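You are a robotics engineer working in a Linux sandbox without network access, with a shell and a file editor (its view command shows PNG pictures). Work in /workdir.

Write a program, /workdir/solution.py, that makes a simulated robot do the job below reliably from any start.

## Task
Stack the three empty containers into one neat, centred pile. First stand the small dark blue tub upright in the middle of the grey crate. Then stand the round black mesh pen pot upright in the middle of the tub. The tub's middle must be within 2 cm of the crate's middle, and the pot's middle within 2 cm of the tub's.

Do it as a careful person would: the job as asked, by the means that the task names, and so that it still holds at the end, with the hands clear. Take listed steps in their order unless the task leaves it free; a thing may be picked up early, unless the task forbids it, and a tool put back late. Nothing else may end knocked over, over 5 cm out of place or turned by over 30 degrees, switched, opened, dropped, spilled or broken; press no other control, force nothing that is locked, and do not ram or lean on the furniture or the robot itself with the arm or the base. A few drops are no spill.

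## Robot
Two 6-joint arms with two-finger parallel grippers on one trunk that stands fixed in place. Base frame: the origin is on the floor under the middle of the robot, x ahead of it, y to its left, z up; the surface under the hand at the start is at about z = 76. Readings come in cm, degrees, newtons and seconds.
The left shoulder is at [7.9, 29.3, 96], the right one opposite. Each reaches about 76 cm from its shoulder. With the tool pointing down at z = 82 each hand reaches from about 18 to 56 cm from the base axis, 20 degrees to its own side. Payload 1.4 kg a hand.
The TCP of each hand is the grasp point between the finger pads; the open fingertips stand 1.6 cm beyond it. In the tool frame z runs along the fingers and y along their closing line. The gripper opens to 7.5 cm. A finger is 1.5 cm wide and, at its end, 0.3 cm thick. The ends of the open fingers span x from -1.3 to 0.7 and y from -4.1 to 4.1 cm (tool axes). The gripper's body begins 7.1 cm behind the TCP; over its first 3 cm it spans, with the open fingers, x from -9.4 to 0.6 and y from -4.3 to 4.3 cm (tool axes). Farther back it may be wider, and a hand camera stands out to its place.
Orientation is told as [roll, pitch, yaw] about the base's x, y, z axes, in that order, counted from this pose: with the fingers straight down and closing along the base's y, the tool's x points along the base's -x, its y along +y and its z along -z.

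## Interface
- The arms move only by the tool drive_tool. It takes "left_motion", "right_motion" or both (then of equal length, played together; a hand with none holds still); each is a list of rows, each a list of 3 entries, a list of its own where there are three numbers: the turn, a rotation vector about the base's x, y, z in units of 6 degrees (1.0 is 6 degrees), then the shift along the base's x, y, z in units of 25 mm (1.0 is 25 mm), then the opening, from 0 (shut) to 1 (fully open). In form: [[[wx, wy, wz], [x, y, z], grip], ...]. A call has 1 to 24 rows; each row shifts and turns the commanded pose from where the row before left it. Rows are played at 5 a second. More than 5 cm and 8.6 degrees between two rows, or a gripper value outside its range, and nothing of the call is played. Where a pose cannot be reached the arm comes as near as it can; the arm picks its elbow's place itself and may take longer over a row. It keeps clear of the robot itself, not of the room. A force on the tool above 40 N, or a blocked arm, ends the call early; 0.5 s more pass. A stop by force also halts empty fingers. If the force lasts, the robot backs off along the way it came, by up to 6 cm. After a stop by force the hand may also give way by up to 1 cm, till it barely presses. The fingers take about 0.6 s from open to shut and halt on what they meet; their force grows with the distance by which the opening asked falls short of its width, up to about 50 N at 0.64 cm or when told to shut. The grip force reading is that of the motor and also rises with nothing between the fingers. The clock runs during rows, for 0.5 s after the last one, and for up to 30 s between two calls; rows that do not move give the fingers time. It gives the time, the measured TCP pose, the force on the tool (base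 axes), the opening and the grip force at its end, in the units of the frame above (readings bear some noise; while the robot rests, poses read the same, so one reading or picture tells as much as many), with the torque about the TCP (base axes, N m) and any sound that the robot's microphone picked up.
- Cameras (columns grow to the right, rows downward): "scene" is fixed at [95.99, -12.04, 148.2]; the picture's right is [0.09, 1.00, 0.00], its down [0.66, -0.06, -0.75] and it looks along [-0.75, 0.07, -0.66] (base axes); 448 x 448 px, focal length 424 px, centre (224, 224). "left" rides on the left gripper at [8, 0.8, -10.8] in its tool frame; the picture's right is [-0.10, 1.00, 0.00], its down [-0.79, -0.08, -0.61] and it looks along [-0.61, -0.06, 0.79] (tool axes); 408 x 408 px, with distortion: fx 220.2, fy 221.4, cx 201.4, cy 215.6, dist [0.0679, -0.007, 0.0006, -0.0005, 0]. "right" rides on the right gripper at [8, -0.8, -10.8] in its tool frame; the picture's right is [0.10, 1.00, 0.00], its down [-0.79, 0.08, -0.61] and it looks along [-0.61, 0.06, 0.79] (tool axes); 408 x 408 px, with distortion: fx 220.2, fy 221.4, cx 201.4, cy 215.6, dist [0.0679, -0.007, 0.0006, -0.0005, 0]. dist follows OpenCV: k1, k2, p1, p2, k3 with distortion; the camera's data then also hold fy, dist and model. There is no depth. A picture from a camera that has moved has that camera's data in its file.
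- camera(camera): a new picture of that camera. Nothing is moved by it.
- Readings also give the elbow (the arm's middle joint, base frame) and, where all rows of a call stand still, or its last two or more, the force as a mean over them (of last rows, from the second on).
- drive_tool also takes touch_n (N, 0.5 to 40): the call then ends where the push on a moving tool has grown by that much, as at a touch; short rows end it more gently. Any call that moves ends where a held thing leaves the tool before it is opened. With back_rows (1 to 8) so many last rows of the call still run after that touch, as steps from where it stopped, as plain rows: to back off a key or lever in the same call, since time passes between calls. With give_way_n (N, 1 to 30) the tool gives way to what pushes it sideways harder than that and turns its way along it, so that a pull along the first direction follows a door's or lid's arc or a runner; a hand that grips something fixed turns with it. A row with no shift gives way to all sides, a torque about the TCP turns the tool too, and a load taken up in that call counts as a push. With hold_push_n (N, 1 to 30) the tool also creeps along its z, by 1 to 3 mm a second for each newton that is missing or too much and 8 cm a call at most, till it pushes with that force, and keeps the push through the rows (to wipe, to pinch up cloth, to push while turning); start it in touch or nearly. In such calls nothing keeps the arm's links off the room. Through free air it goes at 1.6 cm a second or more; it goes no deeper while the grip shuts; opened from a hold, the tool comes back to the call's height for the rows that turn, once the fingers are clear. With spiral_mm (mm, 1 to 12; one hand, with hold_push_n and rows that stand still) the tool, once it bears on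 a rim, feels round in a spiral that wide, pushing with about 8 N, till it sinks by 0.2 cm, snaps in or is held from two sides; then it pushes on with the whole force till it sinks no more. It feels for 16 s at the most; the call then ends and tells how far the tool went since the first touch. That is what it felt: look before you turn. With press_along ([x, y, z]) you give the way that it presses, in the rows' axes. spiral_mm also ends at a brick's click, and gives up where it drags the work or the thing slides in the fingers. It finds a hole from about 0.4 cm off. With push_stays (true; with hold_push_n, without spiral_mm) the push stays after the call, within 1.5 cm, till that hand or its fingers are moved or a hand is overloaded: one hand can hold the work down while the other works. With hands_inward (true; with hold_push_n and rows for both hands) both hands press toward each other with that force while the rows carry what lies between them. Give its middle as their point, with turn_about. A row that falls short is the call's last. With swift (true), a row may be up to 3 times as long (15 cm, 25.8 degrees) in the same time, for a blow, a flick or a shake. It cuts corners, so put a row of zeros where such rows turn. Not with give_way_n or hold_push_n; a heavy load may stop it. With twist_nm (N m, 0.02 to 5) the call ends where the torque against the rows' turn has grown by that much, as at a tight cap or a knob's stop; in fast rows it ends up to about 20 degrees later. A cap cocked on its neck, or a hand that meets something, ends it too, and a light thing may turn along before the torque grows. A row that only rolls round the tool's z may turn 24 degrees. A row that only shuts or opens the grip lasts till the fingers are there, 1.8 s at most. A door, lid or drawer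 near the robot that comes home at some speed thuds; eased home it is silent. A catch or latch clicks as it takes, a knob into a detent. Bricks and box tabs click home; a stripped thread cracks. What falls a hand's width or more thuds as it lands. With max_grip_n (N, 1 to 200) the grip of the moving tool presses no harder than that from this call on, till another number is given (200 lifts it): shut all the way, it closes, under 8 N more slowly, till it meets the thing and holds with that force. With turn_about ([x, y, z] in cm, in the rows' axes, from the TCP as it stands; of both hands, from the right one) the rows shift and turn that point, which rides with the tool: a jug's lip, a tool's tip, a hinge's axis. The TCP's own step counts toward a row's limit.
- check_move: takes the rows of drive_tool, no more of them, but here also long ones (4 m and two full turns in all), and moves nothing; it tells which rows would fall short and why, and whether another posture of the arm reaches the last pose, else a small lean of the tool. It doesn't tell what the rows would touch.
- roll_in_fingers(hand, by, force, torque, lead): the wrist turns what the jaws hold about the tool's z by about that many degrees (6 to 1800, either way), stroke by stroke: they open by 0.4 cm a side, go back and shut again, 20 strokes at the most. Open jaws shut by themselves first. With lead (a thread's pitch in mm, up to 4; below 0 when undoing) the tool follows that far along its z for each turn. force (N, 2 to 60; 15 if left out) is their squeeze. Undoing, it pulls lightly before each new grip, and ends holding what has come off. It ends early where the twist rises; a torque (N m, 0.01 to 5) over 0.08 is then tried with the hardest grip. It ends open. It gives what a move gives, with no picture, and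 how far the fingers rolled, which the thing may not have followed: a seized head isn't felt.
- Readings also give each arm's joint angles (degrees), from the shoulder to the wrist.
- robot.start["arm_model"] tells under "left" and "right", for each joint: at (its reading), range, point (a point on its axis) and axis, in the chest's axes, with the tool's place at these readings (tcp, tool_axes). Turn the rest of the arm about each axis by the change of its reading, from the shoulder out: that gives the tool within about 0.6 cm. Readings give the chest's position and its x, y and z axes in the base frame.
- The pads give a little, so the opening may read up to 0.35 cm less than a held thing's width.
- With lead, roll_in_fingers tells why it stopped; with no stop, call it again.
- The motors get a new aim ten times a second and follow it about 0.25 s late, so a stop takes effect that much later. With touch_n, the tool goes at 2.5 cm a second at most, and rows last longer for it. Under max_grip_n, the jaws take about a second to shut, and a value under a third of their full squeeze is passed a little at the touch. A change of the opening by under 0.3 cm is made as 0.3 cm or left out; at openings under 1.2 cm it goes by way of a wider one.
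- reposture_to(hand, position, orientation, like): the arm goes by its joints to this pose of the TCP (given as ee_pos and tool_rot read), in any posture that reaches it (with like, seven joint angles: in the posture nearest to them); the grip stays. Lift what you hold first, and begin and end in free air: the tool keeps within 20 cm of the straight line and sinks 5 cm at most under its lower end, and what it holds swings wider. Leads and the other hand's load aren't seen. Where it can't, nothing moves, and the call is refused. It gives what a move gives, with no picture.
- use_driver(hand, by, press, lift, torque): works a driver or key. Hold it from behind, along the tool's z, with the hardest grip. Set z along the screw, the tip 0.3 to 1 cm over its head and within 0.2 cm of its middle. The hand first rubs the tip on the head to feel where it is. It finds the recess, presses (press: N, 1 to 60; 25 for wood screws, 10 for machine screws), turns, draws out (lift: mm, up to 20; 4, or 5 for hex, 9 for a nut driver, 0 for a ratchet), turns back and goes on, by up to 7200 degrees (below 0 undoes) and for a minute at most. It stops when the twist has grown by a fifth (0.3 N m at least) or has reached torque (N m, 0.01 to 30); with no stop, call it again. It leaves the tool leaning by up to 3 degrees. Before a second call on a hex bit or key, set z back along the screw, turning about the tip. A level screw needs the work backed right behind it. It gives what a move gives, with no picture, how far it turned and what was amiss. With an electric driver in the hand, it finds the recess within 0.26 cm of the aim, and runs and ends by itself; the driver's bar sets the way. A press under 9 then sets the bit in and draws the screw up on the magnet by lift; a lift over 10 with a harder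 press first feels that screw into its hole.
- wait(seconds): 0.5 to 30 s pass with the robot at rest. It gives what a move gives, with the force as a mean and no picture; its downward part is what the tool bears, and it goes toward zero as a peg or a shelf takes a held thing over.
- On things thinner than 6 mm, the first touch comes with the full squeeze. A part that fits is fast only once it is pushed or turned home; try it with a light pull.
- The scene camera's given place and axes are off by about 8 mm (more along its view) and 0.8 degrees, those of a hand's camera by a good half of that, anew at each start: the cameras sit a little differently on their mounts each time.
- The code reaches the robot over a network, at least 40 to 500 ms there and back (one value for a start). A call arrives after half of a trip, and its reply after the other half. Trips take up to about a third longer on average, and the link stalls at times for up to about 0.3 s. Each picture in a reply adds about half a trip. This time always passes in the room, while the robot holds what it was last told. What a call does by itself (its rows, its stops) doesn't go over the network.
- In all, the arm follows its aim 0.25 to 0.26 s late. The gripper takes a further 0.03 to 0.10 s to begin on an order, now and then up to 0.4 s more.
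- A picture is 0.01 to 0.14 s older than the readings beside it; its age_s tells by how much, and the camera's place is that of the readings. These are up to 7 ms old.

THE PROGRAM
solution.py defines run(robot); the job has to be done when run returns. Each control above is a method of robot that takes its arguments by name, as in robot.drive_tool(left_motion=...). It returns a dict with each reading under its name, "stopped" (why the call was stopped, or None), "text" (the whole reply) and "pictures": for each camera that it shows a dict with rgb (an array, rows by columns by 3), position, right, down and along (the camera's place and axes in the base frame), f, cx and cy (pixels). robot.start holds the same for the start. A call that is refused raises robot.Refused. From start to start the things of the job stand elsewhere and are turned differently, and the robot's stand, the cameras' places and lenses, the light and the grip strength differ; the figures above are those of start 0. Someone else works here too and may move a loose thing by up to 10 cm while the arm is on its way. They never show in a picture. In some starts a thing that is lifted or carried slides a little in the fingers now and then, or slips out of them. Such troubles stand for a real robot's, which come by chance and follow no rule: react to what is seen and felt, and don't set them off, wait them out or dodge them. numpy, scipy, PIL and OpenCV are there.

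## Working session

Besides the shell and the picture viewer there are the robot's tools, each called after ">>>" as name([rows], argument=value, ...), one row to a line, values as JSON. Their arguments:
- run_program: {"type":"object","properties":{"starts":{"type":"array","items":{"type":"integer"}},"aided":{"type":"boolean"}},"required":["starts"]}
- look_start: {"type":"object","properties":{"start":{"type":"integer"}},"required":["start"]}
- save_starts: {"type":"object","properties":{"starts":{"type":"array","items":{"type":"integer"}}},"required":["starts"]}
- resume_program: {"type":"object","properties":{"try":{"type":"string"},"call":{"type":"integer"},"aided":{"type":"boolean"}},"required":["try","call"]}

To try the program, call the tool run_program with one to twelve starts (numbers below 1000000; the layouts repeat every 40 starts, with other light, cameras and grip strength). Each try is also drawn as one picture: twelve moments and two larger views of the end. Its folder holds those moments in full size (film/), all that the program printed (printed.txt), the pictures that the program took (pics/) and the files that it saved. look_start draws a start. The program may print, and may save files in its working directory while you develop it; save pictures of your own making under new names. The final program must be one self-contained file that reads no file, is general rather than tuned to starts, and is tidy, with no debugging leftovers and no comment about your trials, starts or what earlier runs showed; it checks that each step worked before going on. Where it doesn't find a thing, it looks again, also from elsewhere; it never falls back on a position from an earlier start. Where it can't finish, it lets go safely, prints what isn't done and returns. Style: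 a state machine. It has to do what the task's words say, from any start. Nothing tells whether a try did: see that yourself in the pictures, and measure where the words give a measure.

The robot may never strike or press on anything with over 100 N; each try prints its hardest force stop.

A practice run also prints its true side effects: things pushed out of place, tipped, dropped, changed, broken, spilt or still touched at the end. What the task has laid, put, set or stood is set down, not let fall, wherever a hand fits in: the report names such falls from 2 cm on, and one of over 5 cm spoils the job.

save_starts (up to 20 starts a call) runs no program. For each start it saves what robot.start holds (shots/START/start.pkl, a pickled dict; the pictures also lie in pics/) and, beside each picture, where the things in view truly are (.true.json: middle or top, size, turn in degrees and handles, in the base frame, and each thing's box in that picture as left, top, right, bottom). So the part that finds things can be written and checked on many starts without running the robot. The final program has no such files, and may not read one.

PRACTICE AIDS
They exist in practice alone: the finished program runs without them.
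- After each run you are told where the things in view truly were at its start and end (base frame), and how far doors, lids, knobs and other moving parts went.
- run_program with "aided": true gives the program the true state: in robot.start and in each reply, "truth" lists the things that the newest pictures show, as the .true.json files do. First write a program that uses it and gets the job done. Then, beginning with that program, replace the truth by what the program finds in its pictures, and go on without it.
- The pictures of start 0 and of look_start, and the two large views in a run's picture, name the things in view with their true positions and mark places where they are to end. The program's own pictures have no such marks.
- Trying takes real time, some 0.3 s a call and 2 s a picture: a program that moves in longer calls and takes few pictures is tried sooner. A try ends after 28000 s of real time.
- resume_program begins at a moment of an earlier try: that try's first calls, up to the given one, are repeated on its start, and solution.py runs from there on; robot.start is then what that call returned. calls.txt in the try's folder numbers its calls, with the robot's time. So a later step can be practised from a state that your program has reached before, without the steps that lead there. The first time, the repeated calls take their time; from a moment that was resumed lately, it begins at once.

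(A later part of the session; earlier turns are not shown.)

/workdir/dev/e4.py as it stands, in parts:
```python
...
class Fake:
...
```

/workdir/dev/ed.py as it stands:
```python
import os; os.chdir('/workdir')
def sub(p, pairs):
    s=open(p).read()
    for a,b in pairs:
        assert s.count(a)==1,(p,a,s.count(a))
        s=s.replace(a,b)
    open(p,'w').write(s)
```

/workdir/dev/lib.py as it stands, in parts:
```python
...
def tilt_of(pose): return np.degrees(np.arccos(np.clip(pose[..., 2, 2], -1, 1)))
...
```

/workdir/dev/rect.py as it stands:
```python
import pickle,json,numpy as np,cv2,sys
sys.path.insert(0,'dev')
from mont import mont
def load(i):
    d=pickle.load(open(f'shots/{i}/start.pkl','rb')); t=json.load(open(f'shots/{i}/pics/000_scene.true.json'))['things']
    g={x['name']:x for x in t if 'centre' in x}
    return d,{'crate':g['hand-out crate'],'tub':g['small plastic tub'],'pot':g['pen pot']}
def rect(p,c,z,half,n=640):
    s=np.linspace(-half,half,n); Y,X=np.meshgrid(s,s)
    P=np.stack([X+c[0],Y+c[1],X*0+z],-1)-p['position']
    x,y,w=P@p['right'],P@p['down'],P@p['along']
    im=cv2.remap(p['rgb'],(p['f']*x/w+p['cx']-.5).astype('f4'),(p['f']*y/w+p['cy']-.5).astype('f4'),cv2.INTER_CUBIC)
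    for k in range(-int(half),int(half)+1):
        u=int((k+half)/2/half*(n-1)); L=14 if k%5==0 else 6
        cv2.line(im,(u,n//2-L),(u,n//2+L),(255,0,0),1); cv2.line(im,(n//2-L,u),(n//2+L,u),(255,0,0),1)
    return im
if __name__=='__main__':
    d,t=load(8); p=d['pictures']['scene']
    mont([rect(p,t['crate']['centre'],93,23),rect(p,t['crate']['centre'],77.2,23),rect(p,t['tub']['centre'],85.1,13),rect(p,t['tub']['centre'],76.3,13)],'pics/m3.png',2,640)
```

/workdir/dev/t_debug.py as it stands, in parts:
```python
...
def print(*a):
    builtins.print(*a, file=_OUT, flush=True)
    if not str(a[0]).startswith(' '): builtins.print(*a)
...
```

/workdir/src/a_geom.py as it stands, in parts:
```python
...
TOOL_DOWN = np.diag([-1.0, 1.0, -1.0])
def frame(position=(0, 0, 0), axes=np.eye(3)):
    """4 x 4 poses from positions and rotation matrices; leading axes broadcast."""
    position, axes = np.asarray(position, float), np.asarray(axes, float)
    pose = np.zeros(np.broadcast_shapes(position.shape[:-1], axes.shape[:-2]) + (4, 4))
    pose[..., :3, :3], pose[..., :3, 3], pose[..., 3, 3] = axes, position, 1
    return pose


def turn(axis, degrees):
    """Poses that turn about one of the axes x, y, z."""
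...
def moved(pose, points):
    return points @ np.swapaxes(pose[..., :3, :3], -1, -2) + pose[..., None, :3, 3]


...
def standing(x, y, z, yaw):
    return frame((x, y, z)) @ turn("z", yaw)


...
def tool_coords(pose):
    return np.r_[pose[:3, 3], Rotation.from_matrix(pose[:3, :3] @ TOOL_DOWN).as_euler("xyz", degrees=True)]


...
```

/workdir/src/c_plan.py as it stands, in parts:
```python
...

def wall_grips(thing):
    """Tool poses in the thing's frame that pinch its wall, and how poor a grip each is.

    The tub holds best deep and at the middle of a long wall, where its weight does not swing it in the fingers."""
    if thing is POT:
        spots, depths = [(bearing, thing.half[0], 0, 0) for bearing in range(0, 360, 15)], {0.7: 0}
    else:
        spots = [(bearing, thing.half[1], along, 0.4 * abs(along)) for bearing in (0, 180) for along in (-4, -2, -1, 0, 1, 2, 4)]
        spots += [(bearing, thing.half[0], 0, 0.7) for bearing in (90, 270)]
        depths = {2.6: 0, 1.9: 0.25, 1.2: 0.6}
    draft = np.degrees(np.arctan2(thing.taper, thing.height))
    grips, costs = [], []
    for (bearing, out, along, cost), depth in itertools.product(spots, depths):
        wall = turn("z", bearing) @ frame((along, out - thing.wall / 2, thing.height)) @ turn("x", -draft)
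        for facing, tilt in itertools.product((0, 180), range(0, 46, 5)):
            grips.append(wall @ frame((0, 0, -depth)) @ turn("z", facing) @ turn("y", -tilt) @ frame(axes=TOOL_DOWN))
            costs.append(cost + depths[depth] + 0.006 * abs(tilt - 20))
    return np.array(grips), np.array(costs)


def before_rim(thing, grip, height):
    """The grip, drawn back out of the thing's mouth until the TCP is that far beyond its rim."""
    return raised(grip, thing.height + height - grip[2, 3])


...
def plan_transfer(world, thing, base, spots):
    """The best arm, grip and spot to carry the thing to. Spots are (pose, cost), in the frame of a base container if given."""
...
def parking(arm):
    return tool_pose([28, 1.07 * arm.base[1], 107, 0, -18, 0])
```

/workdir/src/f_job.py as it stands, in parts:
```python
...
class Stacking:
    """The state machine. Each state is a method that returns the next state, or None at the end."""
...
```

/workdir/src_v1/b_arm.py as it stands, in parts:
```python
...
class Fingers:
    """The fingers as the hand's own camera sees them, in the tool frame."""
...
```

```bash
cd /workdir; grep -B22 -m1 'inspect: no' runs/011_start116/dbg.txt | cut -c1-250; echo; head -70 runs/011_start115/dbg.txt | tail -64 | cut -c1-290
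```

```text
    #20 l n1 [44.2, 34.9, 82.3] [-5.4, -4.1, 0.9] F[0.0, 1.1, -0.8] w3.6 t46.8 
    #21 l n1 [44.2, 34.9, 82.6] [-5.4, -4.4, 1.3] F[7.7, 2.9, -1.5] w3.6 t47.9 
    #22 l n3 [44.2, 34.9, 82.7] [-5.5, -4.5, 1.3] F[3.1, 1.9, 0.6] w0.24 t49.3 
 == lift t49.3 cpu29
    #23 l n4 [44.2, 34.9, 85.7] [-5.5, -4.2, 1.3] F[-2.9, -1.2, -2.8] w0.24 t50.7 
  look5 [] miss[] c[47.3, -2.0, 84.5]e[0.3, -0.0, 0.0] t[44.3, 29.2, 83.2]e[0.3, 0.2, -0.4]tilt2/1 p[38.6, -32.0, 80.9]e[0.6, 0.0, 0.0] h[0.1, 0.3, -0.5][-1.0, 0.1, 0.3] sc0.78/466 st0.82/175 sp0.84/198 lt0.74/47 1.6s hold[0.0, -0.1, -0.2, -0.9, -0.9
 == carry t50.7 cpu31
   path n37 margin 1.03 to [47.4, 4.1, 86.5, -6.1, -4.1, 0.3] 0.9s
    #26 l n24 [44.8, 15.8, 103.1] [-20.6, -9.7, 8.2] F[-8.5, 2.3, -5.1] w0.24 t58.8 
  look6 ['c'] miss[] c[47.3, -2.0, 84.5]e[0.3, -0.0, 0.0] t[45.2, 9.5, 101.7]e[-0.1, 0.0, -0.2]tilt15/15 p[38.7, -31.9, 80.9]e[0.7, 0.1, 0.0] h[-0.3, 0.0, -0.8][-1.1, -2.5, 0.6] sc0.79/418 st0.69/177 sp0.84/198 lc0.69/128 lt0.68/50 5.7s hold[0.1, -0.
   path n12 margin 1.73 to [47.5, 4.0, 87.2, -5.9, -7.6, 0.3] 0.2s
    #29 l n12 [47.8, 4.3, 87.9] [-6.7, -5.1, 0.5] F[-5.4, 3.0, -1.8] w0.24 t67.8 
  look7 [] miss[] c[47.4, -2.0, 84.5]e[0.4, -0.0, 0.0] t[48.1, -1.9, 85.1]e[0.5, -0.2, -0.2]tilt3/2 p[38.7, -32.0, 80.9]e[0.7, 0.0, 0.0] h[0.4, 0.2, -0.3][-0.7, -1.8, 0.9] sc0.76/354 st0.79/95 sp0.83/198 lc0.81/90 lt0.77/53 1.3s hold[0.2, -0.2, 0.8, 
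 == align t67.8 cpu39
    #32 l n2 [47.2, 4.0, 86.6] [-5.1, -4.4, 0.7] F[-1.4, 1.6, 0.4] w0.24 t70.3 
  look8 [] miss[] c[47.4, -2.1, 84.5]e[0.4, -0.1, 0.0] t[47.7, -2.1, 83.6]e[0.6, -0.2, -0.2]tilt2/2 p[38.7, -32.0, 80.9]e[0.7, 0.0, 0.0] h[0.4, 0.3, -0.2][-0.5, -1.7, 0.8] sc0.77/354 st0.80/69 sp0.84/198 lc0.82/86 lt0.77/53 1.4s hold[0.1, -0.2, 0.8, 
 == set_down t70.3 cpu40
    #35 l n4 [47.0, 3.9, 84.8] [-5.2, -4.0, 0.7] F[0.1, 1.2, 0.2] w0.24 t73.3 
    #36 l n3 [47.1, 3.8, 84.7] [-5.3, -4.4, 0.7] F[3.0, -2.6, 0.4] w2.16 t74.7 
    #37 l n7 [47.2, 3.8, 91.7] [-5.6, -5.0, 0.7] F[-3.2, 2.5, 0.3] w2.16 t76.6 
 == inspect t76.6 cpu40
   path n13 margin 0.09 to [34.2, 8.1, 106.0, -0.0, -18.0, -37.8] 0.0s
inspect: no clear way for the left arm

 == decide t6.7 cpu25
   plan left tub->crate merit 2.24 margin 2.66 grip[0.0, 6.0, 6.5] [39.0, 30.0, 82.5, -5.2, -5.0, 0.9] [42.0, -1.1, 83.7, -5.2, -5.0, 0.8]
 == approach t6.7 cpu25
    #8 l n3 [28.0, 32.1, 107.0] [0.2, -17.8, 0.0] F[1.0, 0.7, 0.3] w3.59 t34.0 
   path n10 margin 2.93 to [39.0, 30.0, 90.4, -5.2, -5.0, 0.9] 0.0s
    #9 l n10 [38.6, 30.0, 90.2] [-6.6, -4.2, 1.9] F[-4.7, -0.2, -0.4] w3.59 t36.6 
  look2 ['t'] miss[] c[42.1, -7.1, 84.5]e[0.1, -0.1, 0.0] t[39.1, 23.9, 80.6]e[0.1, -0.1, 0.0] p[33.5, -37.0, 80.9]e[0.5, -0.0, 0.0] h[-0.1, -0.1, 0.0][-2.0, -0.8, 1.4] sc0.80/483 st0.80/158 sp0.80/198 lc0.47/6 lt0.80/96 2.1s 
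    #12 l n24 [39.8, 20.6, 88.9] [-7.3, -3.5, -138.8] F[3.6, 0.3, 0.6] w3.59 t43.7  left hand out of reach, approached as far as the arm can: row 21 (row 21: joint 6 at its end (1 is at the shoulder); short by 0.1 cm and 3.0 degrees)
    #13 l n2 [39.8, 20.6, 88.9] [-7.3, -3.5, -139.2] F[4.0, -0.3, 0.4] w3.59 t44.5  left hand out of reach, approached as far as the arm can: row 1 (row 1: joint 6 at its end (1 is at the shoulder); short by 0.5 cm and 7.0 degrees)
    #14 l n6 [39.9, 20.6, 89.0] [-7.4, -3.0, -139.5] F[4.7, 0.2, 1.3] w3.59 t45.2  left hand out of reach, approached as far as the arm can: row 1 (row 1: joint 6 at its end (1 is at the shoulder); short by 0.3 cm and 6.0 degrees)
    #15 l n6 [40.0, 20.5, 89.1] [-7.6, -2.3, -139.9] F[7.6, 0.5, 1.4] w3.59 t46.0  left hand out of reach, approached as far as the arm can: row 1 (row 1: joint 6 at its end (1 is at the shoulder); short by 0.4 cm and 6.0 degrees)
  look3 ['t'] miss[] c[42.0, -7.1, 84.5]e[0.0, -0.1, 0.0] t[39.1, 23.9, 80.6]e[0.1, -0.1, 0.0] p[33.5, -37.0, 80.9]e[0.5, -0.0, 0.0] h[0.5, -0.2, 0.2][0.4, 3.1, 0.4] sc0.78/475 st0.81/127 sp0.80/198 lc0.76/29 lt0.93/87 2.2s 
    #18 l n6 [40.0, 20.5, 89.1] [-7.6, -2.2, -140.0] F[4.2, 2.0, 1.5] w3.59 t49.2  left hand out of reach, approached as far as the arm can: row 1 (row 1: joint 6 at its end (1 is at the shoulder); short by 0.4 cm and 6.0 degrees)
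    #19 l n6 [40.0, 20.5, 89.1] [-7.6, -2.2, -140.0] F[4.0, 0.9, 0.9] w3.59 t50.0  left hand out of reach, approached as far as the arm can: row 1 (row 1: joint 6 at its end (1 is at the shoulder); short by 0.4 cm and 6.0 degrees)
    #20 l n6 [39.9, 20.3, 89.2] [-7.6, -2.0, -140.3] F[3.6, 2.6, 2.2] w3.59 t50.8  left hand out of reach, approached as far as the arm can: row 1 (row 1: joint 6 at its end (1 is at the shoulder); short by 0.4 cm and 6.0 degrees)
  look4 ['t'] miss[] c[42.0, -7.1, 84.5]e[0.0, -0.0, 0.0] t[39.1, 23.9, 80.6]e[0.1, -0.1, 0.0] p[33.5, -37.0, 80.9]e[0.5, -0.0, 0.0] h[0.6, -0.2, 0.2][0.5, 3.3, 0.4] sc0.79/464 st0.80/116 sp0.80/198 lc0.81/29 lt0.93/86 2.0s 
    #23 l n6 [39.9, 20.3, 89.2] [-7.6, -1.9, -140.3] F[4.2, 2.3, 1.8] w3.57 t53.8  left hand out of reach, approached as far as the arm can: row 1 (row 1: joint 6 at its end (1 is at the shoulder); short by 0.3 cm and 6.0 degrees)
    #24 l n6 [39.9, 20.3, 89.2] [-7.5, -1.8, -140.4] F[6.3, 1.0, 1.8] w3.57 t54.6  left hand out of reach, approached as far as the arm can: row 1 (row 1: joint 6 at its end (1 is at the shoulder); short by 0.4 cm and 6.0 degrees)
    #25 l n6 [39.8, 20.3, 89.2] [-7.5, -1.8, -140.4] F[5.1, 1.6, 2.7] w3.59 t55.3  left hand out of reach, approached as far as the arm can: row 1 (row 1: joint 6 at its end (1 is at the shoulder); short by 0.4 cm and 6.0 degrees)
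  look5 ['t'] miss[] c[42.0, -7.2, 84.5]e[0.1, -0.1, 0.0] t[39.1, 23.9, 80.6]e[0.1, -0.1, 0.0] p[33.5, -37.0, 80.9]e[0.5, -0.0, 0.0] h[0.6, -0.3, 0.2][0.6, 3.4, 0.4] sc0.79/463 st0.80/116 sp0.79/198 lc0.82/29 lt0.92/86 1.9s 
    #28 l n6 [39.8, 20.3, 89.3] [-7.7, -1.3, -140.7] F[3.4, 3.1, 1.9] w3.57 t58.3  left hand out of reach, approached as far as the arm can: row 1 (row 1: joint 6 at its end (1 is at the shoulder); short by 0.4 cm and 6.0 degrees)
    #29 l n6 [39.8, 20.1, 89.3] [-7.8, -1.0, -140.9] F[3.0, 3.0, 3.2] w3.57 t59.0  left hand out of reach, approached as far as the arm can: row 1 (row 1: joint 6 at its end (1 is at the shoulder); short by 0.3 cm and 6.0 degrees)
    #30 l n6 [39.7, 20.0, 89.3] [-7.8, -1.1, -141.1] F[-0.9, 5.0, 0.7] w3.59 t59.8  left hand out of reach, approached as far as the arm can: row 1 (row 1: joint 6 at its end (1 is at the shoulder); short by 0.3 cm and 6.0 degrees)
approach: the hand does not come to rest over the tub
 == recover t59.8 cpu34
   path n18 margin 0.78 to [32.2, 25.1, 106.0, 0.0, -18.0, -10.5] 0.1s
    #31 l n24 [47.1, 39.0, 95.8] [-3.2, -3.3, -70.2] F[-7.2, -1.5, -3.3] w3.59 t62.9  left hand out of reach, approached as far as the arm can: row 12 (row 12: joint 4 at its end (1 is at the shoulder); short by 2.1 cm and 7.0 degrees)
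    #32 l n24 [46.7, 39.2, 95.9] [-3.7, -4.2, -63.1] F[11.5, 1.2, 1.8] w3.59 t64.3  left hand out of reach, approached as far as the arm can: row 3 (row 3: joint 4 at its end (1 is at the shoulder); short by 0.6 cm and 4.0 degrees)
    #33 l n2 [46.2, 39.4, 96.3] [-3.6, -4.3, -55.9] F[0.9, 0.5, -1.6] w3.59 t65.2 
    #34 l n3 [46.3, 39.4, 96.5] [-2.9, -4.6, -55.5] F[1.7, 0.0, -0.4] w7.5 t66.6 
  look6 ['c', 't'] miss[] c[42.0, -7.3, 84.5]e[0.1, -0.1, 0.0] t[39.2, 23.9, 80.6]e[0.2, -0.1, 0.0] p[33.5, -37.0, 80.9]e[0.5, -0.0, 0.0] h[0.4, -0.2, 0.3][-1.0, 2.1, 1.4] sc0.81/483 st0.81/167 sp0.80/198 lc0.78/22 lt0.83/164 6.8s 
 == decide t66.6 cpu41
   plan left tub->crate merit 2.28 margin 3.00 grip[-0.0, -6.0, 6.5] [39.1, 29.9, 82.5, -5.1, 0.0, 0.7] [41.9, -1.3, 83.7, -5.1, 0.0, 0.4]
 == approach t66.6 cpu41
    #37 l n3 [46.2, 39.4, 96.6] [-3.0, -4.6, -55.4] F[-1.9, -0.5, -2.5] w3.59 t75.2 
   path n10 margin 0.87 to [39.1, 29.9, 90.4, -5.1, 0.0, 0.7] 0.0s
    #38 l n16 [46.8, 39.8, 96.8] [-2.2, -4.6, -56.9] F[-7.9, -1.8, -1.8] w3.59 t76.0  left hand out of reach, approached as far as the arm can: row 1 (row 1: joint 4 at its end (1 is at the shoulder); short by 2.1 cm and 4.0 degrees)
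  look7 ['t'] miss[] c[42.0, -7.3, 84.5]e[0.1, -0.1, 0.0] t[39.2, 23.9, 80.6]e[0.2, -0.1, 0.0] p[33.5, -37.0, 80.9]e[0.5, -0.0, 0.0] h[0.5, -0.1, 0.4][-1.0, 1.9, 1.3] sc0.81/483 st0.81/167 sp0.80/198 lc0.77/13 lt0.84/146 2.2s 
    #41 l n16 [38.6, 30.1, 87.7] [-6.7, -1.0, 1.8] F[-1.8, -0.4, -1.7] w3.59 t82.2 
    #42 l n1 [38.5, 30.1, 88.2] [-6.5, -1.3, 2.2] F[0.5, -0.4, -2.6] w3.59 t83.0 
    #43 l n1 [38.8, 29.9, 88.4] [-6.5, -1.8, 2.1] F[-0.1, 0.6, -2.9] w3.59 t83.8 
  look8 ['t'] miss[] c[42.0, -7.3, 84.5]e[0.1, -0.1, 0.0] t[39.1, 23.9, 80.6]e[0.1, -0.1, 0.0] p[33.5, -37.0, 80.9]e[0.5, -0.0, 0.0] h[0.3, 0.2, -0.2][-0.5, -0.1, 1.4] sc0.80/483 st0.79/155 sp0.79/198 lc0.04/2 lt0.70/125 2.0s 
 == grasp t83.8 cpu45
    #46 l n6 [39.2, 29.6, 83.6] [-5.2, -1.8, 2.1] F[-0.2, 0.4, 1.7] w3.59 t88.8 
  look9 ['t'] miss[] c[42.0, -7.3, 84.5]e[0.1, -0.1, 0.0] t[39.2, 23.9, 80.6]e[0.2, -0.1, 0.0] p[33.5, -37.0, 80.9]e[0.5, -0.0, 0.0] h[0.3, 0.1, -0.1][0.2, -0.3, 1.0] sc0.80/483 st0.77/141 sp0.80/198 lt0.73/93 2.1s 
    #49 l n2 [38.6, 29.7, 82.5] [-5.2, 0.8, 2.2] F[-2.2, -0.9, 0.1] w3.59 t92.1 
    #50 l n3 [38.6, 29.7, 82.5] [-5.2, 1.1, 2.1] F[-2.2, 0.2, 1.6] w0.25 t93.4 
 == lift t93.4 cpu47
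    #51 l n4 [38.3, 29.8, 85.0] [-4.9, 2.1, 2.2] F[-4.2, -0.2, -3.7] w0.25 t94.8 
  look10 [] miss[] c[42.0, -7.3, 84.5]e[0.1, -0.1, 0.0] t[38.9, 23.9, 82.6]e[0.1, -0.0, -0.3]tilt1/2 p[33.6, -37.0, 80.9]e[0.6, -0.0, 0.0] h[-0.0, 0.0, -0.3][-0.7, 0.0, 1.4] sc0.81/483 st0.79/143 sp0.80/198 lt0.75/50 1.8s hold[-0.6, 0.0, 0.0, -0.1, -1.6, 0.2]
 == carry t94.8 cpu49
   path n37 margin 0.42 to [41.4, -1.3, 86.8, -5.2, 1.7, 0.4] 1.2s
    #54 l n24 [46.0, 39.8, 94.8] [-5.7, -3.9, -56.7] F[-6.5, -2.3, -3.8] w0.25 t100.6  left hand out of reach, approached as far as the arm can: row 10 (row 10: joint 4 at its end (1 is at the shoulder); short by 0.6 cm and 1.0 degrees)
    #55 l n8 [46.1, 38.5, 94.8] [-6.1, -4.0, -56.6] F[0.8, 0.3, -0.7] w0.25 t101.6  left hand out of reach, approached as far as the arm can: row 2 (row 2: joint 4 at its end (1 is at the shoulder); short by 1.6 cm and 1.0 degrees)
  look11 ['c'] miss[] c[42.0, -7.3, 84.5]e[0.1, -0.1, 0.0] t[41.2, 35.5, 92.5]e[-0.4, 0.5, -0.4]tilt3/3 p[33.6, -37.0, 80.9]e[0.6, -0.0, 0.0] h[0.2, 0.2, -0.3][-1.6, -0.5, 1.6] sc0.82/483 st0.87/109 sp0.80/198 lc0.82/5 lt0.68/48 6.4s hold[-0.0, -0.1, -0.1, -1.0, 2.6, 0.8]
   path n38 margin 0.74 to [42.0, -1.2, 86.6, -6.2, -2.5, 1.4] 1.1s
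    #58 l n24 [49.6, 54.6, 90.3] [3.5, 2.3, -92.4] F[4.6, 1.8, 0.4] w0.25 t111.9  left hand out of reach, approached as far as the arm can: row 10 (row 10: joint 6 at its end (1 is at the shoulder); short by 1.0 cm and 2.0 degrees)
    #59 l n24 [49.8, 28.3, 83.6] [-5.8, 6.1, -64.9] F[-8.4, 4.1, 8.4] w0.25 t117.2 
    #60 l n4 [49.8, 27.4, 82.5] [-6.0, 16.0, -65.9] F[-5.0, 5.5, 23.2] w0.25 t118.8 
  look12 [] miss[] c[42.0, -7.3, 84.5]e[0.1, -0.1, 0.0] t[44.2, 25.6, 79.6]e[-0.6, 0.7, -0.9]tilt2/0 p[33.6, -37.1, 80.9]e[0.6, -0.1, 0.0] h[0.1, 0.4, -0.3][-3.2, -1.7, 1.3] sc0.80/483 st0.84/64 sp0.79/198 lc0.77/1 lt0.70/51 1.6s hold[-0.1, -0.1, 0.7, 2.0, -12.3, 0.8]
 == align t118.8 cpu60
    #63 l n24 [39.2, 5.8, 83.0] [-5.1, 11.3, -14.7] F[7.7, 2.8, 16.3] w0.25 t126.1 
    #64 l n7 [39.2, -1.7, 83.0] [-6.1, 2.8, -0.9] F[0.1, 4.9, 12.8] w0.25 t128.0 
    #65 l n6 [43.5, -2.7, 84.5] [-6.3, -5.1, 2.4] F[-7.5, 7.9, -2.3] w0.25 t129.8 
```

View /workdir/runs/011_start114/film.png

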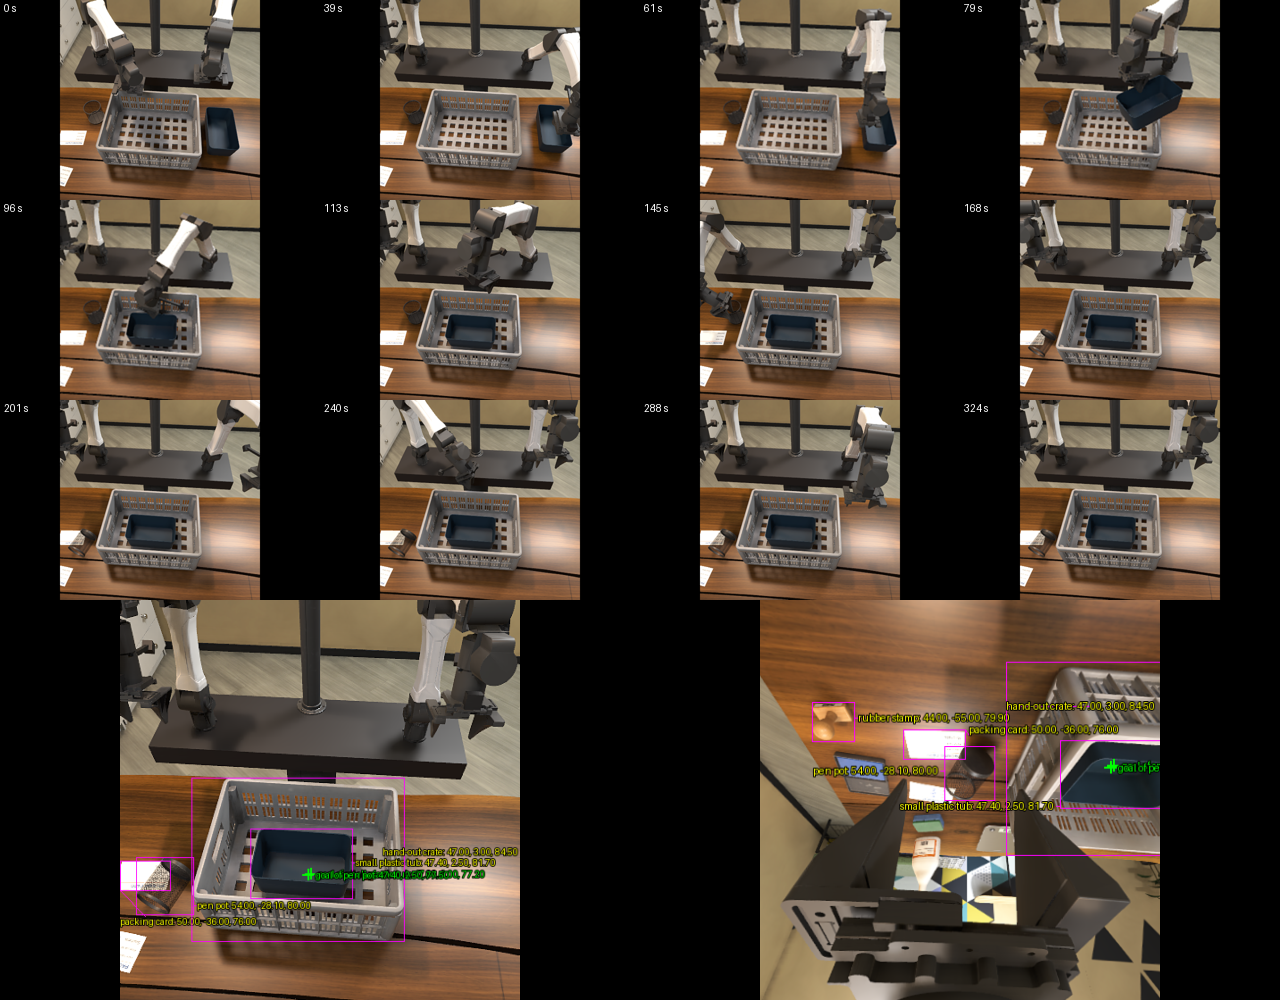

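```bash
cd /workdir; python3 - <<'E'
import pickle,numpy as np
for s in ('011_start114','011_start30','011_start119','010_start108'):
    L=pickle.load(open(f'runs/{s}/log.pkl','rb')); print('##',s)
    i=[k for k,(n,a,o) in enumerate(L) if o.get('stopped') and 'left the tool' in o['stopped']][0]
    o=L[i][2]; print({k:v for k,v in o.items() if k not in('pictures','text','truth') and ('force' in k or 'sound' in k or 'width' in k or 'heard' in k)})
    print([l for l in o['text'].split('\n') if 'thud' in l or 'sound' in l])
    last=None
    for k in range(i,len(L)):
        for t in L[k][2].get('truth',[]):
            if t['name'] in('pen pot',) and 'centre' in t:
                v=(t['centre'],t.get('tilt'),t.get('yaw'))
                if v!=last: print(k,L[k][1]['tag'],L[k][2].get('t'),v)
                last=v
    if s=='011_start114': print(t, [t for t in L[i][2].get('truth',[]) if t['name']=='pen pot'])
E
```

```text
## 011_start114
{'left_contact_force': [-1.0, -0.3, -0.9], 'left_width': 7.5, 'left_gripper_force': 0.0, 'right_contact_force': [-0.5, -0.5, -0.3], 'right_width': 0.0, 'right_gripper_force': 42.5, 'heard': 'thud'}
['heard: thud']
67 carry 159.2 ([54.0, -28.1, 80.0], 90, -108.0)
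{'name': 'hand-out crate', 'centre': [47.0, 3.0, 84.5], 'size': [40.0, 30.0, 17.0], 'yaw': -90.0, 'tilt': 0, 'foot_top_z': [76.0, 93.0], 'handles': [[47.0, 22.5, 91.5], [47.0, -16.5, 91.5]]} [{'name': 'pen pot', 'centre': [54.0, -28.1, 80.0], 'size': [8.0, 8.0, 9.8], 'yaw': -108.0, 'tilt': 90, 'foot_top_z': [75.2, 84.9]}]
## 011_start30
{'left_contact_force': [-0.4, -0.7, -0.4], 'left_width': 7.49, 'left_gripper_force': 0.1, 'right_contact_force': [0.0, -1.0, -0.2], 'right_width': 0.0, 'right_gripper_force': 44.4, 'heard': 'thud'}
['heard: thud']
55 carry 121.7 ([45.4, -47.5, 80.0], 90, -136.0)
## 011_start119
{'left_contact_force': [1.9, -1.3, 2.0], 'left_width': 7.49, 'left_gripper_force': 0.0, 'right_contact_force': [1.5, 0.0, 1.4], 'right_width': 0.0, 'right_gripper_force': 40.6}
[]
58 carry 118.0 ([37.7, -10.7, 82.1], 0, -167.0)
59 recover 119.4 ([37.8, -11.0, 82.1], 0, -170.0)
76 grasp 149.0 ([37.8, -10.0, 82.2], 2, 177.0)
77 lift 150.4 ([37.7, -10.1, 84.2], 3, 177.0)
80 carry 158.1 ([43.3, -1.4, 97.8], 7, 125.0)
81 carry 160.0 ([46.3, 1.9, 95.4], 7, 109.0)
84 carry 166.8 ([47.0, 2.6, 85.3], 1, 104.0)
85 carry None ([47.0, 2.6, 85.4], 1, 104.0)
87 align 169.5 ([47.7, 3.1, 83.5], 1, 104.0)
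90 set_down 172.2 ([47.8, 3.3, 82.5], 1, 104.0)
91 set_down 174.5 ([47.8, 3.3, 82.4], 0, 104.0)
## 010_start108
{'left_contact_force': [-0.5, 1.1, -0.1], 'left_width': 0.0, 'left_gripper_force': 40.5, 'right_contact_force': [0.4, 0.3, 0.3], 'right_width': 7.5, 'right_gripper_force': 0.0, 'heard': 'thud'}
['heard: thud']
32 carry 70.8 ([33.0, -27.0, 80.9], 0, -90.0)
80 grasp 149.1 ([33.1, -27.1, 81.0], 1, -90.0)
81 lift 150.6 ([32.6, -27.0, 83.7], 2, -90.0)
84 carry 158.8 ([39.4, -7.4, 98.6], 3, -93.0)
85 carry 160.8 ([41.7, 0.8, 92.9], 3, -95.0)
88 carry 167.6 ([42.0, 2.4, 85.3], 0, -91.0)
91 align 171.0 ([41.7, 2.7, 83.1], 2, -90.0)
92 align 171.9 ([42.1, 3.0, 83.5], 1, -90.0)
95 set_down 175.0 ([42.4, 3.2, 83.0], 1, -90.0)
96 set_down 176.1 ([42.5, 3.4, 82.4], 0, -90.0)
97 set_down 177.5 ([42.6, 3.3, 82.4], 0, -90.0)
```

```bash
cd /workdir; python3 - <<'E'
import pickle,numpy as np
L=pickle.load(open('runs/011_start114/log.pkl','rb'))
rows=np.round([r[0]+r[1] for r in L[67][1]['right_motion']],3).tolist()
open('solution.py','w').write(f'''
import time
import numpy as np
ROWS={rows}
def run(robot):
    t0=time.process_time()
    while time.process_time()-t0<2.3: pass
    for r in ROWS[:16]:
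        o=robot.drive_tool(right_motion=[[r[:3],r[3:],0]])
        p=[t for t in o.get('truth',[]) if t['name']=='pen pot']
        print(o['t'],o['right_ee_pos'],o['right_width'],o['stopped'],p and (np.round(np.array(p[0]['centre'])-o['right_ee_pos'],1).tolist(),p[0]['tilt'],p[0]['yaw']))
        if o['stopped']: break
''')
E
sed -n 62,69p runs/011_start114/calls.txt | cut -c1-150
```

```text
62 149.1 s drive_tool
63 151.0 s drive_tool
64 152.8 s drive_tool
65 153.2 s camera
66 153.9 s camera
67 159.2 s drive_tool
68 160.9 s drive_tool
69 165.8 s drive_tool
```

>>> resume_program(try="011_start114", call=66, aided=true)

```text
start 114: the program ran to its end; ended at 174 s after 16 calls; force stops 0; side effects: pens is still touched; picture: runs/012_start114/film.png
truly, at the start (base frame, cm): small plastic tub middle [44.0, 34.0, 80.5], turned 0.0 degrees; crate top [47.0, 3.0, 77.2], turned -90.0 degrees; pen pot middle [38.0, -27.0, 80.9], turned -90.0 degrees; small plastic tub top [44.0, 34.0, 76.3], turned 0.0 degrees; hand-out crate middle [47.0, 3.0, 84.5], turned -90.0 degrees; packing card middle [50.0, -36.0, 76.0], turned -86.0 degrees
truly, at the end (base frame, cm): small plastic tub middle [47.4, 2.5, 81.7], turned -91.0 degrees; crate top [47.0, 3.0, 77.2], turned -90.0 degrees; pen pot middle [40.9, -17.3, 103.6], turned -111.0 degrees; small plastic tub top [47.4, 2.5, 77.5], turned -91.0 degrees; hand-out crate middle [47.0, 3.0, 84.5], turned -90.0 degrees; packing card middle [50.0, -36.0, 76.0], turned -86.0 degrees; filled-in packing slip middle [67.5, -37.0, 76.2], its own corners [[64.5, -30.2, 76.0], [63.0, -42.8, 76.0], [70.5, -43.8, 76.0], [72.0, -31.2, 76.0]], 100% lying open
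157.5 [41.45, -27.03, 88.87] 0.56 None ([-3.8, 0.1, -3.8], 2, -92.0)
158.6 [41.75, -26.9, 90.66] 0.56 None ([-3.8, 0.2, -3.9], 1, -94.0)
159.8 [41.96, -26.74, 92.38] 0.56 None ([-3.8, 0.5, -3.9], 3, -96.0)
160.9 [42.15, -26.52, 94.12] 0.56 None ([-3.6, 0.6, -3.9], 2, -96.0)
162.0 [42.44, -26.27, 95.75] 0.54 None ([-3.7, 0.8, -4.5], 2, -101.0)
163.1 [42.51, -25.98, 97.31] 0.48 None ([-3.7, 1.0, -4.6], 2, -103.0)
164.2 [42.66, -25.64, 98.93] 0.48 None ([-3.7, 1.0, -4.6], 3, -104.0)
165.3 [42.91, -25.33, 100.6] 0.48 None ([-3.6, 1.0, -4.7], 2, -105.0)
166.4 [43.09, -25.06, 101.91] 0.48 None ([-3.6, 1.2, -4.7], 2, -106.0)
167.6 [43.18, -24.87, 103.53] 0.48 None ([-3.5, 1.2, -4.7], 2, -108.0)
168.7 [43.42, -24.67, 104.98] 0.48 None ([-3.4, 1.3, -4.7], 2, -110.0)
169.8 [43.54, -23.98, 106.4] 0.48 None ([-3.3, 1.5, -4.7], 2, -111.0)
170.9 [43.6, -22.78, 107.56] 0.48 None ([-3.3, 1.6, -4.7], 3, -112.0)
172.0 [43.65, -21.53, 108.29] 0.48 None ([-3.4, 1.7, -4.7], 3, -112.0)
173.1 [43.96, -20.2, 108.42] 0.48 None ([-3.4, 1.7, -4.6], 4, -112.0)
174.2 [44.29, -18.99, 108.22] 0.48 None ([-3.4, 1.7, -4.6], 4, -111.0)
```

```bash
cd /workdir; export OMP_NUM_THREADS=1 OPENBLAS_NUM_THREADS=1; PYTHONPATH=dev python3 - <<'E'
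from ed import sub
s=open('src/c_plan.py').read()
old=s[s.index('def wall_grips'):s.index('def before_rim')]
sub('src/c_plan.py',[(old,'''def wall_grips(thing):
    """Tool poses in the thing's frame that pinch its wall, and how poor a grip each is.

    A deep grip outlasts a slide, and one at the middle of a wall does not let the weight swing the thing."""
    if thing is POT:
        spots = [(bearing, thing.half[0] - 0.2, 0, 0) for bearing in range(0, 360, 10)]
    else:
        spots = [(bearing, thing.half[1], along, 0.4 * abs(along)) for bearing in (0, 180) for along in (-4, -2, -1, 0, 1, 2, 4)]
        spots += [(bearing, thing.half[0], 0, 0.7) for bearing in (90, 270)]
    pinches = []
    for (depth, cost), tilt in itertools.product({2.6: 0, 1.9: 0.35, 1.2: 1.0}.items(), range(0, 46, 5)):
        hand = turn("y", -tilt) @ frame(axes=TOOL_DOWN)
        sides = [moved(hand, side) for side in (Fingers.INNER[1:], Fingers.OUTER)]
        middle = np.mean([np.interp(0.7 * depth, side[:, 2], side[:, 0]) for side in sides])
        pinches += [(turn("z", facing) @ frame((-middle, 0, -depth)) @ hand, cost + 0.006 * abs(tilt - 20)) for facing in (0, 180)]
    draft = turn("x", -np.degrees(np.arctan2(thing.taper, thing.height)))
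    walls = [(turn("z", bearing) @ frame((along, out - thing.wall / 2, thing.height)) @ draft, cost) for bearing, out, along, cost in spots]
    pairs = list(itertools.product(walls, pinches))
    return np.array([wall[0] @ pinch[0] for wall, pinch in pairs]), np.array([wall[1] + pinch[1] for wall, pinch in pairs])


''')])
E
cat > dev/e8.py <<'E'
from lib import *
from e4 import Fake
st=pickle.load(open('shots/0/start.pkl','rb'))
def desc(t,w):
    g=t.grip; d=tool_coords(w.places[TUB]@t.spot@g); p=tool_coords(w.places[POT]@g); return f'{t.arm.side[0]} merit {t.merit:.2f} margin {t.margin:.2f} depth {9.8-g[2,3]:.1f} tilt {180-tilt_of(g):.0f} pick {p[5]:.0f} drop {(d[:2]-w.places[TUB][:2,3]).round(1).tolist()} {d[5]:.0f}'
for x in (42,47,52,57):
  for y in (-12,-7,-2,3,8):
   for yaw in (90,0):
    J=Stacking(Fake(st)); w=J.world; w.missing=set()
    for a in w.arms.values(): a.read=parking(a)
    w.places={CRATE:standing(x,y,76,90),TUB:standing(x,y,77.2,yaw),POT:standing(x-9,y-30,76,0)}
    w.bare_table=lambda *a:True
    spots=[(standing(0,0,TUB.floor,a),0) for a in range(0,360,15)]
    t0=time.time(); t=plan_transfer(w,POT,TUB,spots); s=f'{x} {y:3d} {yaw:2d} {desc(t,w)} {time.time()-t0:.1f}s'
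    print(s)
E
python3 dev/e8.py; grep 'plan ' runs/011_start108/dbg.txt runs/011_start117/dbg.txt
```

```text
42 -12 90 r merit 2.77 margin 3.00 depth 2.6 tilt 15 pick 30 drop [1.3, -3.4] 30 0.4s
42 -12  0 r merit 2.80 margin 3.00 depth 2.6 tilt 20 pick 70 drop [3.3, -1.6] 70 0.4s
42  -7 90 r merit 2.77 margin 3.00 depth 2.6 tilt 15 pick 30 drop [1.3, -3.4] 30 0.4s
42  -7  0 r merit 2.80 margin 3.00 depth 2.6 tilt 20 pick 80 drop [-3.6, 0.2] 80 0.4s
42  -2 90 r merit 2.77 margin 3.00 depth 2.6 tilt 15 pick 30 drop [1.3, -3.4] 30 0.3s
42  -2  0 r merit 2.80 margin 3.00 depth 2.6 tilt 20 pick 80 drop [-3.6, 0.2] 80 0.4s
42   3 90 r merit 2.77 margin 3.00 depth 2.6 tilt 15 pick 30 drop [1.3, -3.4] 30 0.3s
42   3  0 r merit 2.80 margin 3.00 depth 2.6 tilt 20 pick 80 drop [-3.6, 0.2] 80 0.3s
42   8 90 r merit 2.72 margin 2.79 depth 2.6 tilt 20 pick 20 drop [1.7, -3.2] 35 0.3s
42   8  0 r merit 2.80 margin 3.00 depth 2.6 tilt 20 pick 80 drop [-3.6, 0.2] 80 0.3s
47 -12 90 r merit 2.77 margin 3.00 depth 2.6 tilt 15 pick 30 drop [1.3, -3.4] 30 0.4s
47 -12  0 r merit 2.80 margin 3.00 depth 2.6 tilt 20 pick 80 drop [-3.6, 0.2] 80 0.4s
47  -7 90 r merit 2.77 margin 3.00 depth 2.6 tilt 15 pick 30 drop [1.3, -3.4] 30 0.3s
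47  -7  0 r merit 2.80 margin 3.00 depth 2.6 tilt 20 pick 80 drop [-3.6, 0.2] 80 0.3s
47  -2 90 r merit 2.77 margin 3.00 depth 2.6 tilt 15 pick 30 drop [1.3, -3.4] 30 0.3s
47  -2  0 r merit 2.80 margin 3.00 depth 2.6 tilt 20 pick 80 drop [-3.6, 0.2] 80 0.3s
47   3 90 r merit 2.72 margin 2.79 depth 2.6 tilt 20 pick 20 drop [1.7, -3.2] 35 0.3s
47   3  0 r merit 2.80 margin 3.00 depth 2.6 tilt 20 pick 80 drop [-3.6, 0.2] 80 0.3s
47   8 90 r merit 2.63 margin 2.51 depth 2.6 tilt 25 pick 20 drop [1.9, -3.1] 35 0.2s
47   8  0 r merit 2.77 margin 3.00 depth 2.6 tilt 25 pick 80 drop [-3.6, 0.4] 80 0.2s
52 -12 90 r merit 2.77 margin 3.00 depth 2.6 tilt 15 pick 30 drop [1.3, -3.4] 30 0.3s
52 -12  0 r merit 2.80 margin 3.00 depth 2.6 tilt 20 pick 80 drop [-3.6, 0.2] 80 0.3s
52  -7 90 r merit 2.72 margin 2.79 depth 2.6 tilt 20 pick 20 drop [1.7, -3.2] 35 0.3s
52  -7  0 r merit 2.80 margin 3.00 depth 2.6 tilt 20 pick 80 drop [-3.6, 0.2] 80 0.3s
52  -2 90 r merit 2.69 margin 2.77 depth 2.6 tilt 25 pick 50 drop [1.9, -3.1] 35 0.2s
52  -2  0 r merit 2.80 margin 3.00 depth 2.6 tilt 20 pick 80 drop [-3.6, 0.2] 80 0.2s
52   3 90 r merit 2.62 margin 2.57 depth 2.6 tilt 30 pick 50 drop [2.1, -3.0] 35 0.2s
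52   3  0 r merit 2.74 margin 3.00 depth 2.6 tilt 30 pick 70 drop [-3.4, 1.2] 70 0.2s
52   8 90 r merit 2.55 margin 2.36 depth 2.6 tilt 35 pick 20 drop [2.2, -2.9] 35 0.2s
52   8  0 r merit 2.71 margin 3.00 depth 2.6 tilt 35 pick 70 drop [-3.3, 1.4] 70 0.2s
57 -12 90 r merit 2.63 margin 2.50 depth 2.6 tilt 25 pick 50 drop [1.9, -3.1] 35 0.2s
57 -12  0 r merit 2.77 margin 3.00 depth 2.6 tilt 25 pick 80 drop [-3.6, 0.4] 80 0.2s
57  -7 90 r merit 2.62 margin 2.57 depth 2.6 tilt 30 pick 50 drop [2.1, -3.0] 35 0.2s
57  -7  0 r merit 2.74 margin 3.00 depth 2.6 tilt 30 pick 70 drop [-3.4, 1.2] 70 0.2s
57  -2 90 r merit 2.55 margin 2.36 depth 2.6 tilt 35 pick 20 drop [2.2, -2.9] 35 0.1s
57  -2  0 r merit 2.71 margin 3.00 depth 2.6 tilt 35 pick 70 drop [-3.3, 1.4] 70 0.1s
57   3 90 r merit 2.43 margin 2.16 depth 2.6 tilt 40 pick 20 drop [2.4, -2.7] 35 0.1s
57   3  0 r merit 2.68 margin 3.00 depth 2.6 tilt 40 pick 70 drop [-3.3, 1.6] 70 0.2s
57   8 90 r merit 1.94 margin 1.77 depth 2.6 tilt 45 pick 50 drop [2.6, -2.6] 35 0.1s
57   8  0 r merit 2.54 margin 2.47 depth 2.6 tilt 45 pick 70 drop [-3.2, 1.9] 70 0.2s
runs/011_start108/dbg.txt:   plan left tub->crate merit 2.50 margin 2.52 grip[-0.0, -6.0, 6.5] [39.4, 40.2, 82.5, -5.5, -19.9, 1.8] [48.2, 3.1, 83.7, -5.5, -19.9, -88.3]
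runs/011_start108/dbg.txt:   plan right pot->tub merit 0.29 margin 0.36 grip[3.7, -1.0, 9.1] [37.3, -27.8, 85.1, -0.0, -45.0, 75.0] [45.7, 2.2, 86.6, 0.0, -45.0, 74.9]
runs/011_start117/dbg.txt:   plan left tub->crate merit 2.53 margin 2.67 grip[0.0, 6.0, 6.5] [38.9, 44.6, 82.5, -5.5, -19.9, 2.3] [48.0, 7.7, 83.7, -5.5, -19.9, -87.9]
runs/011_start117/dbg.txt:   plan left pot->tub merit 1.99 margin 1.87 grip[0.0, 3.8, 9.1] [33.5, -18.6, 85.1, 0.0, -45.0, 0.0] [44.8, 10.0, 86.6, -0.0, -45.0, -45.2]
```

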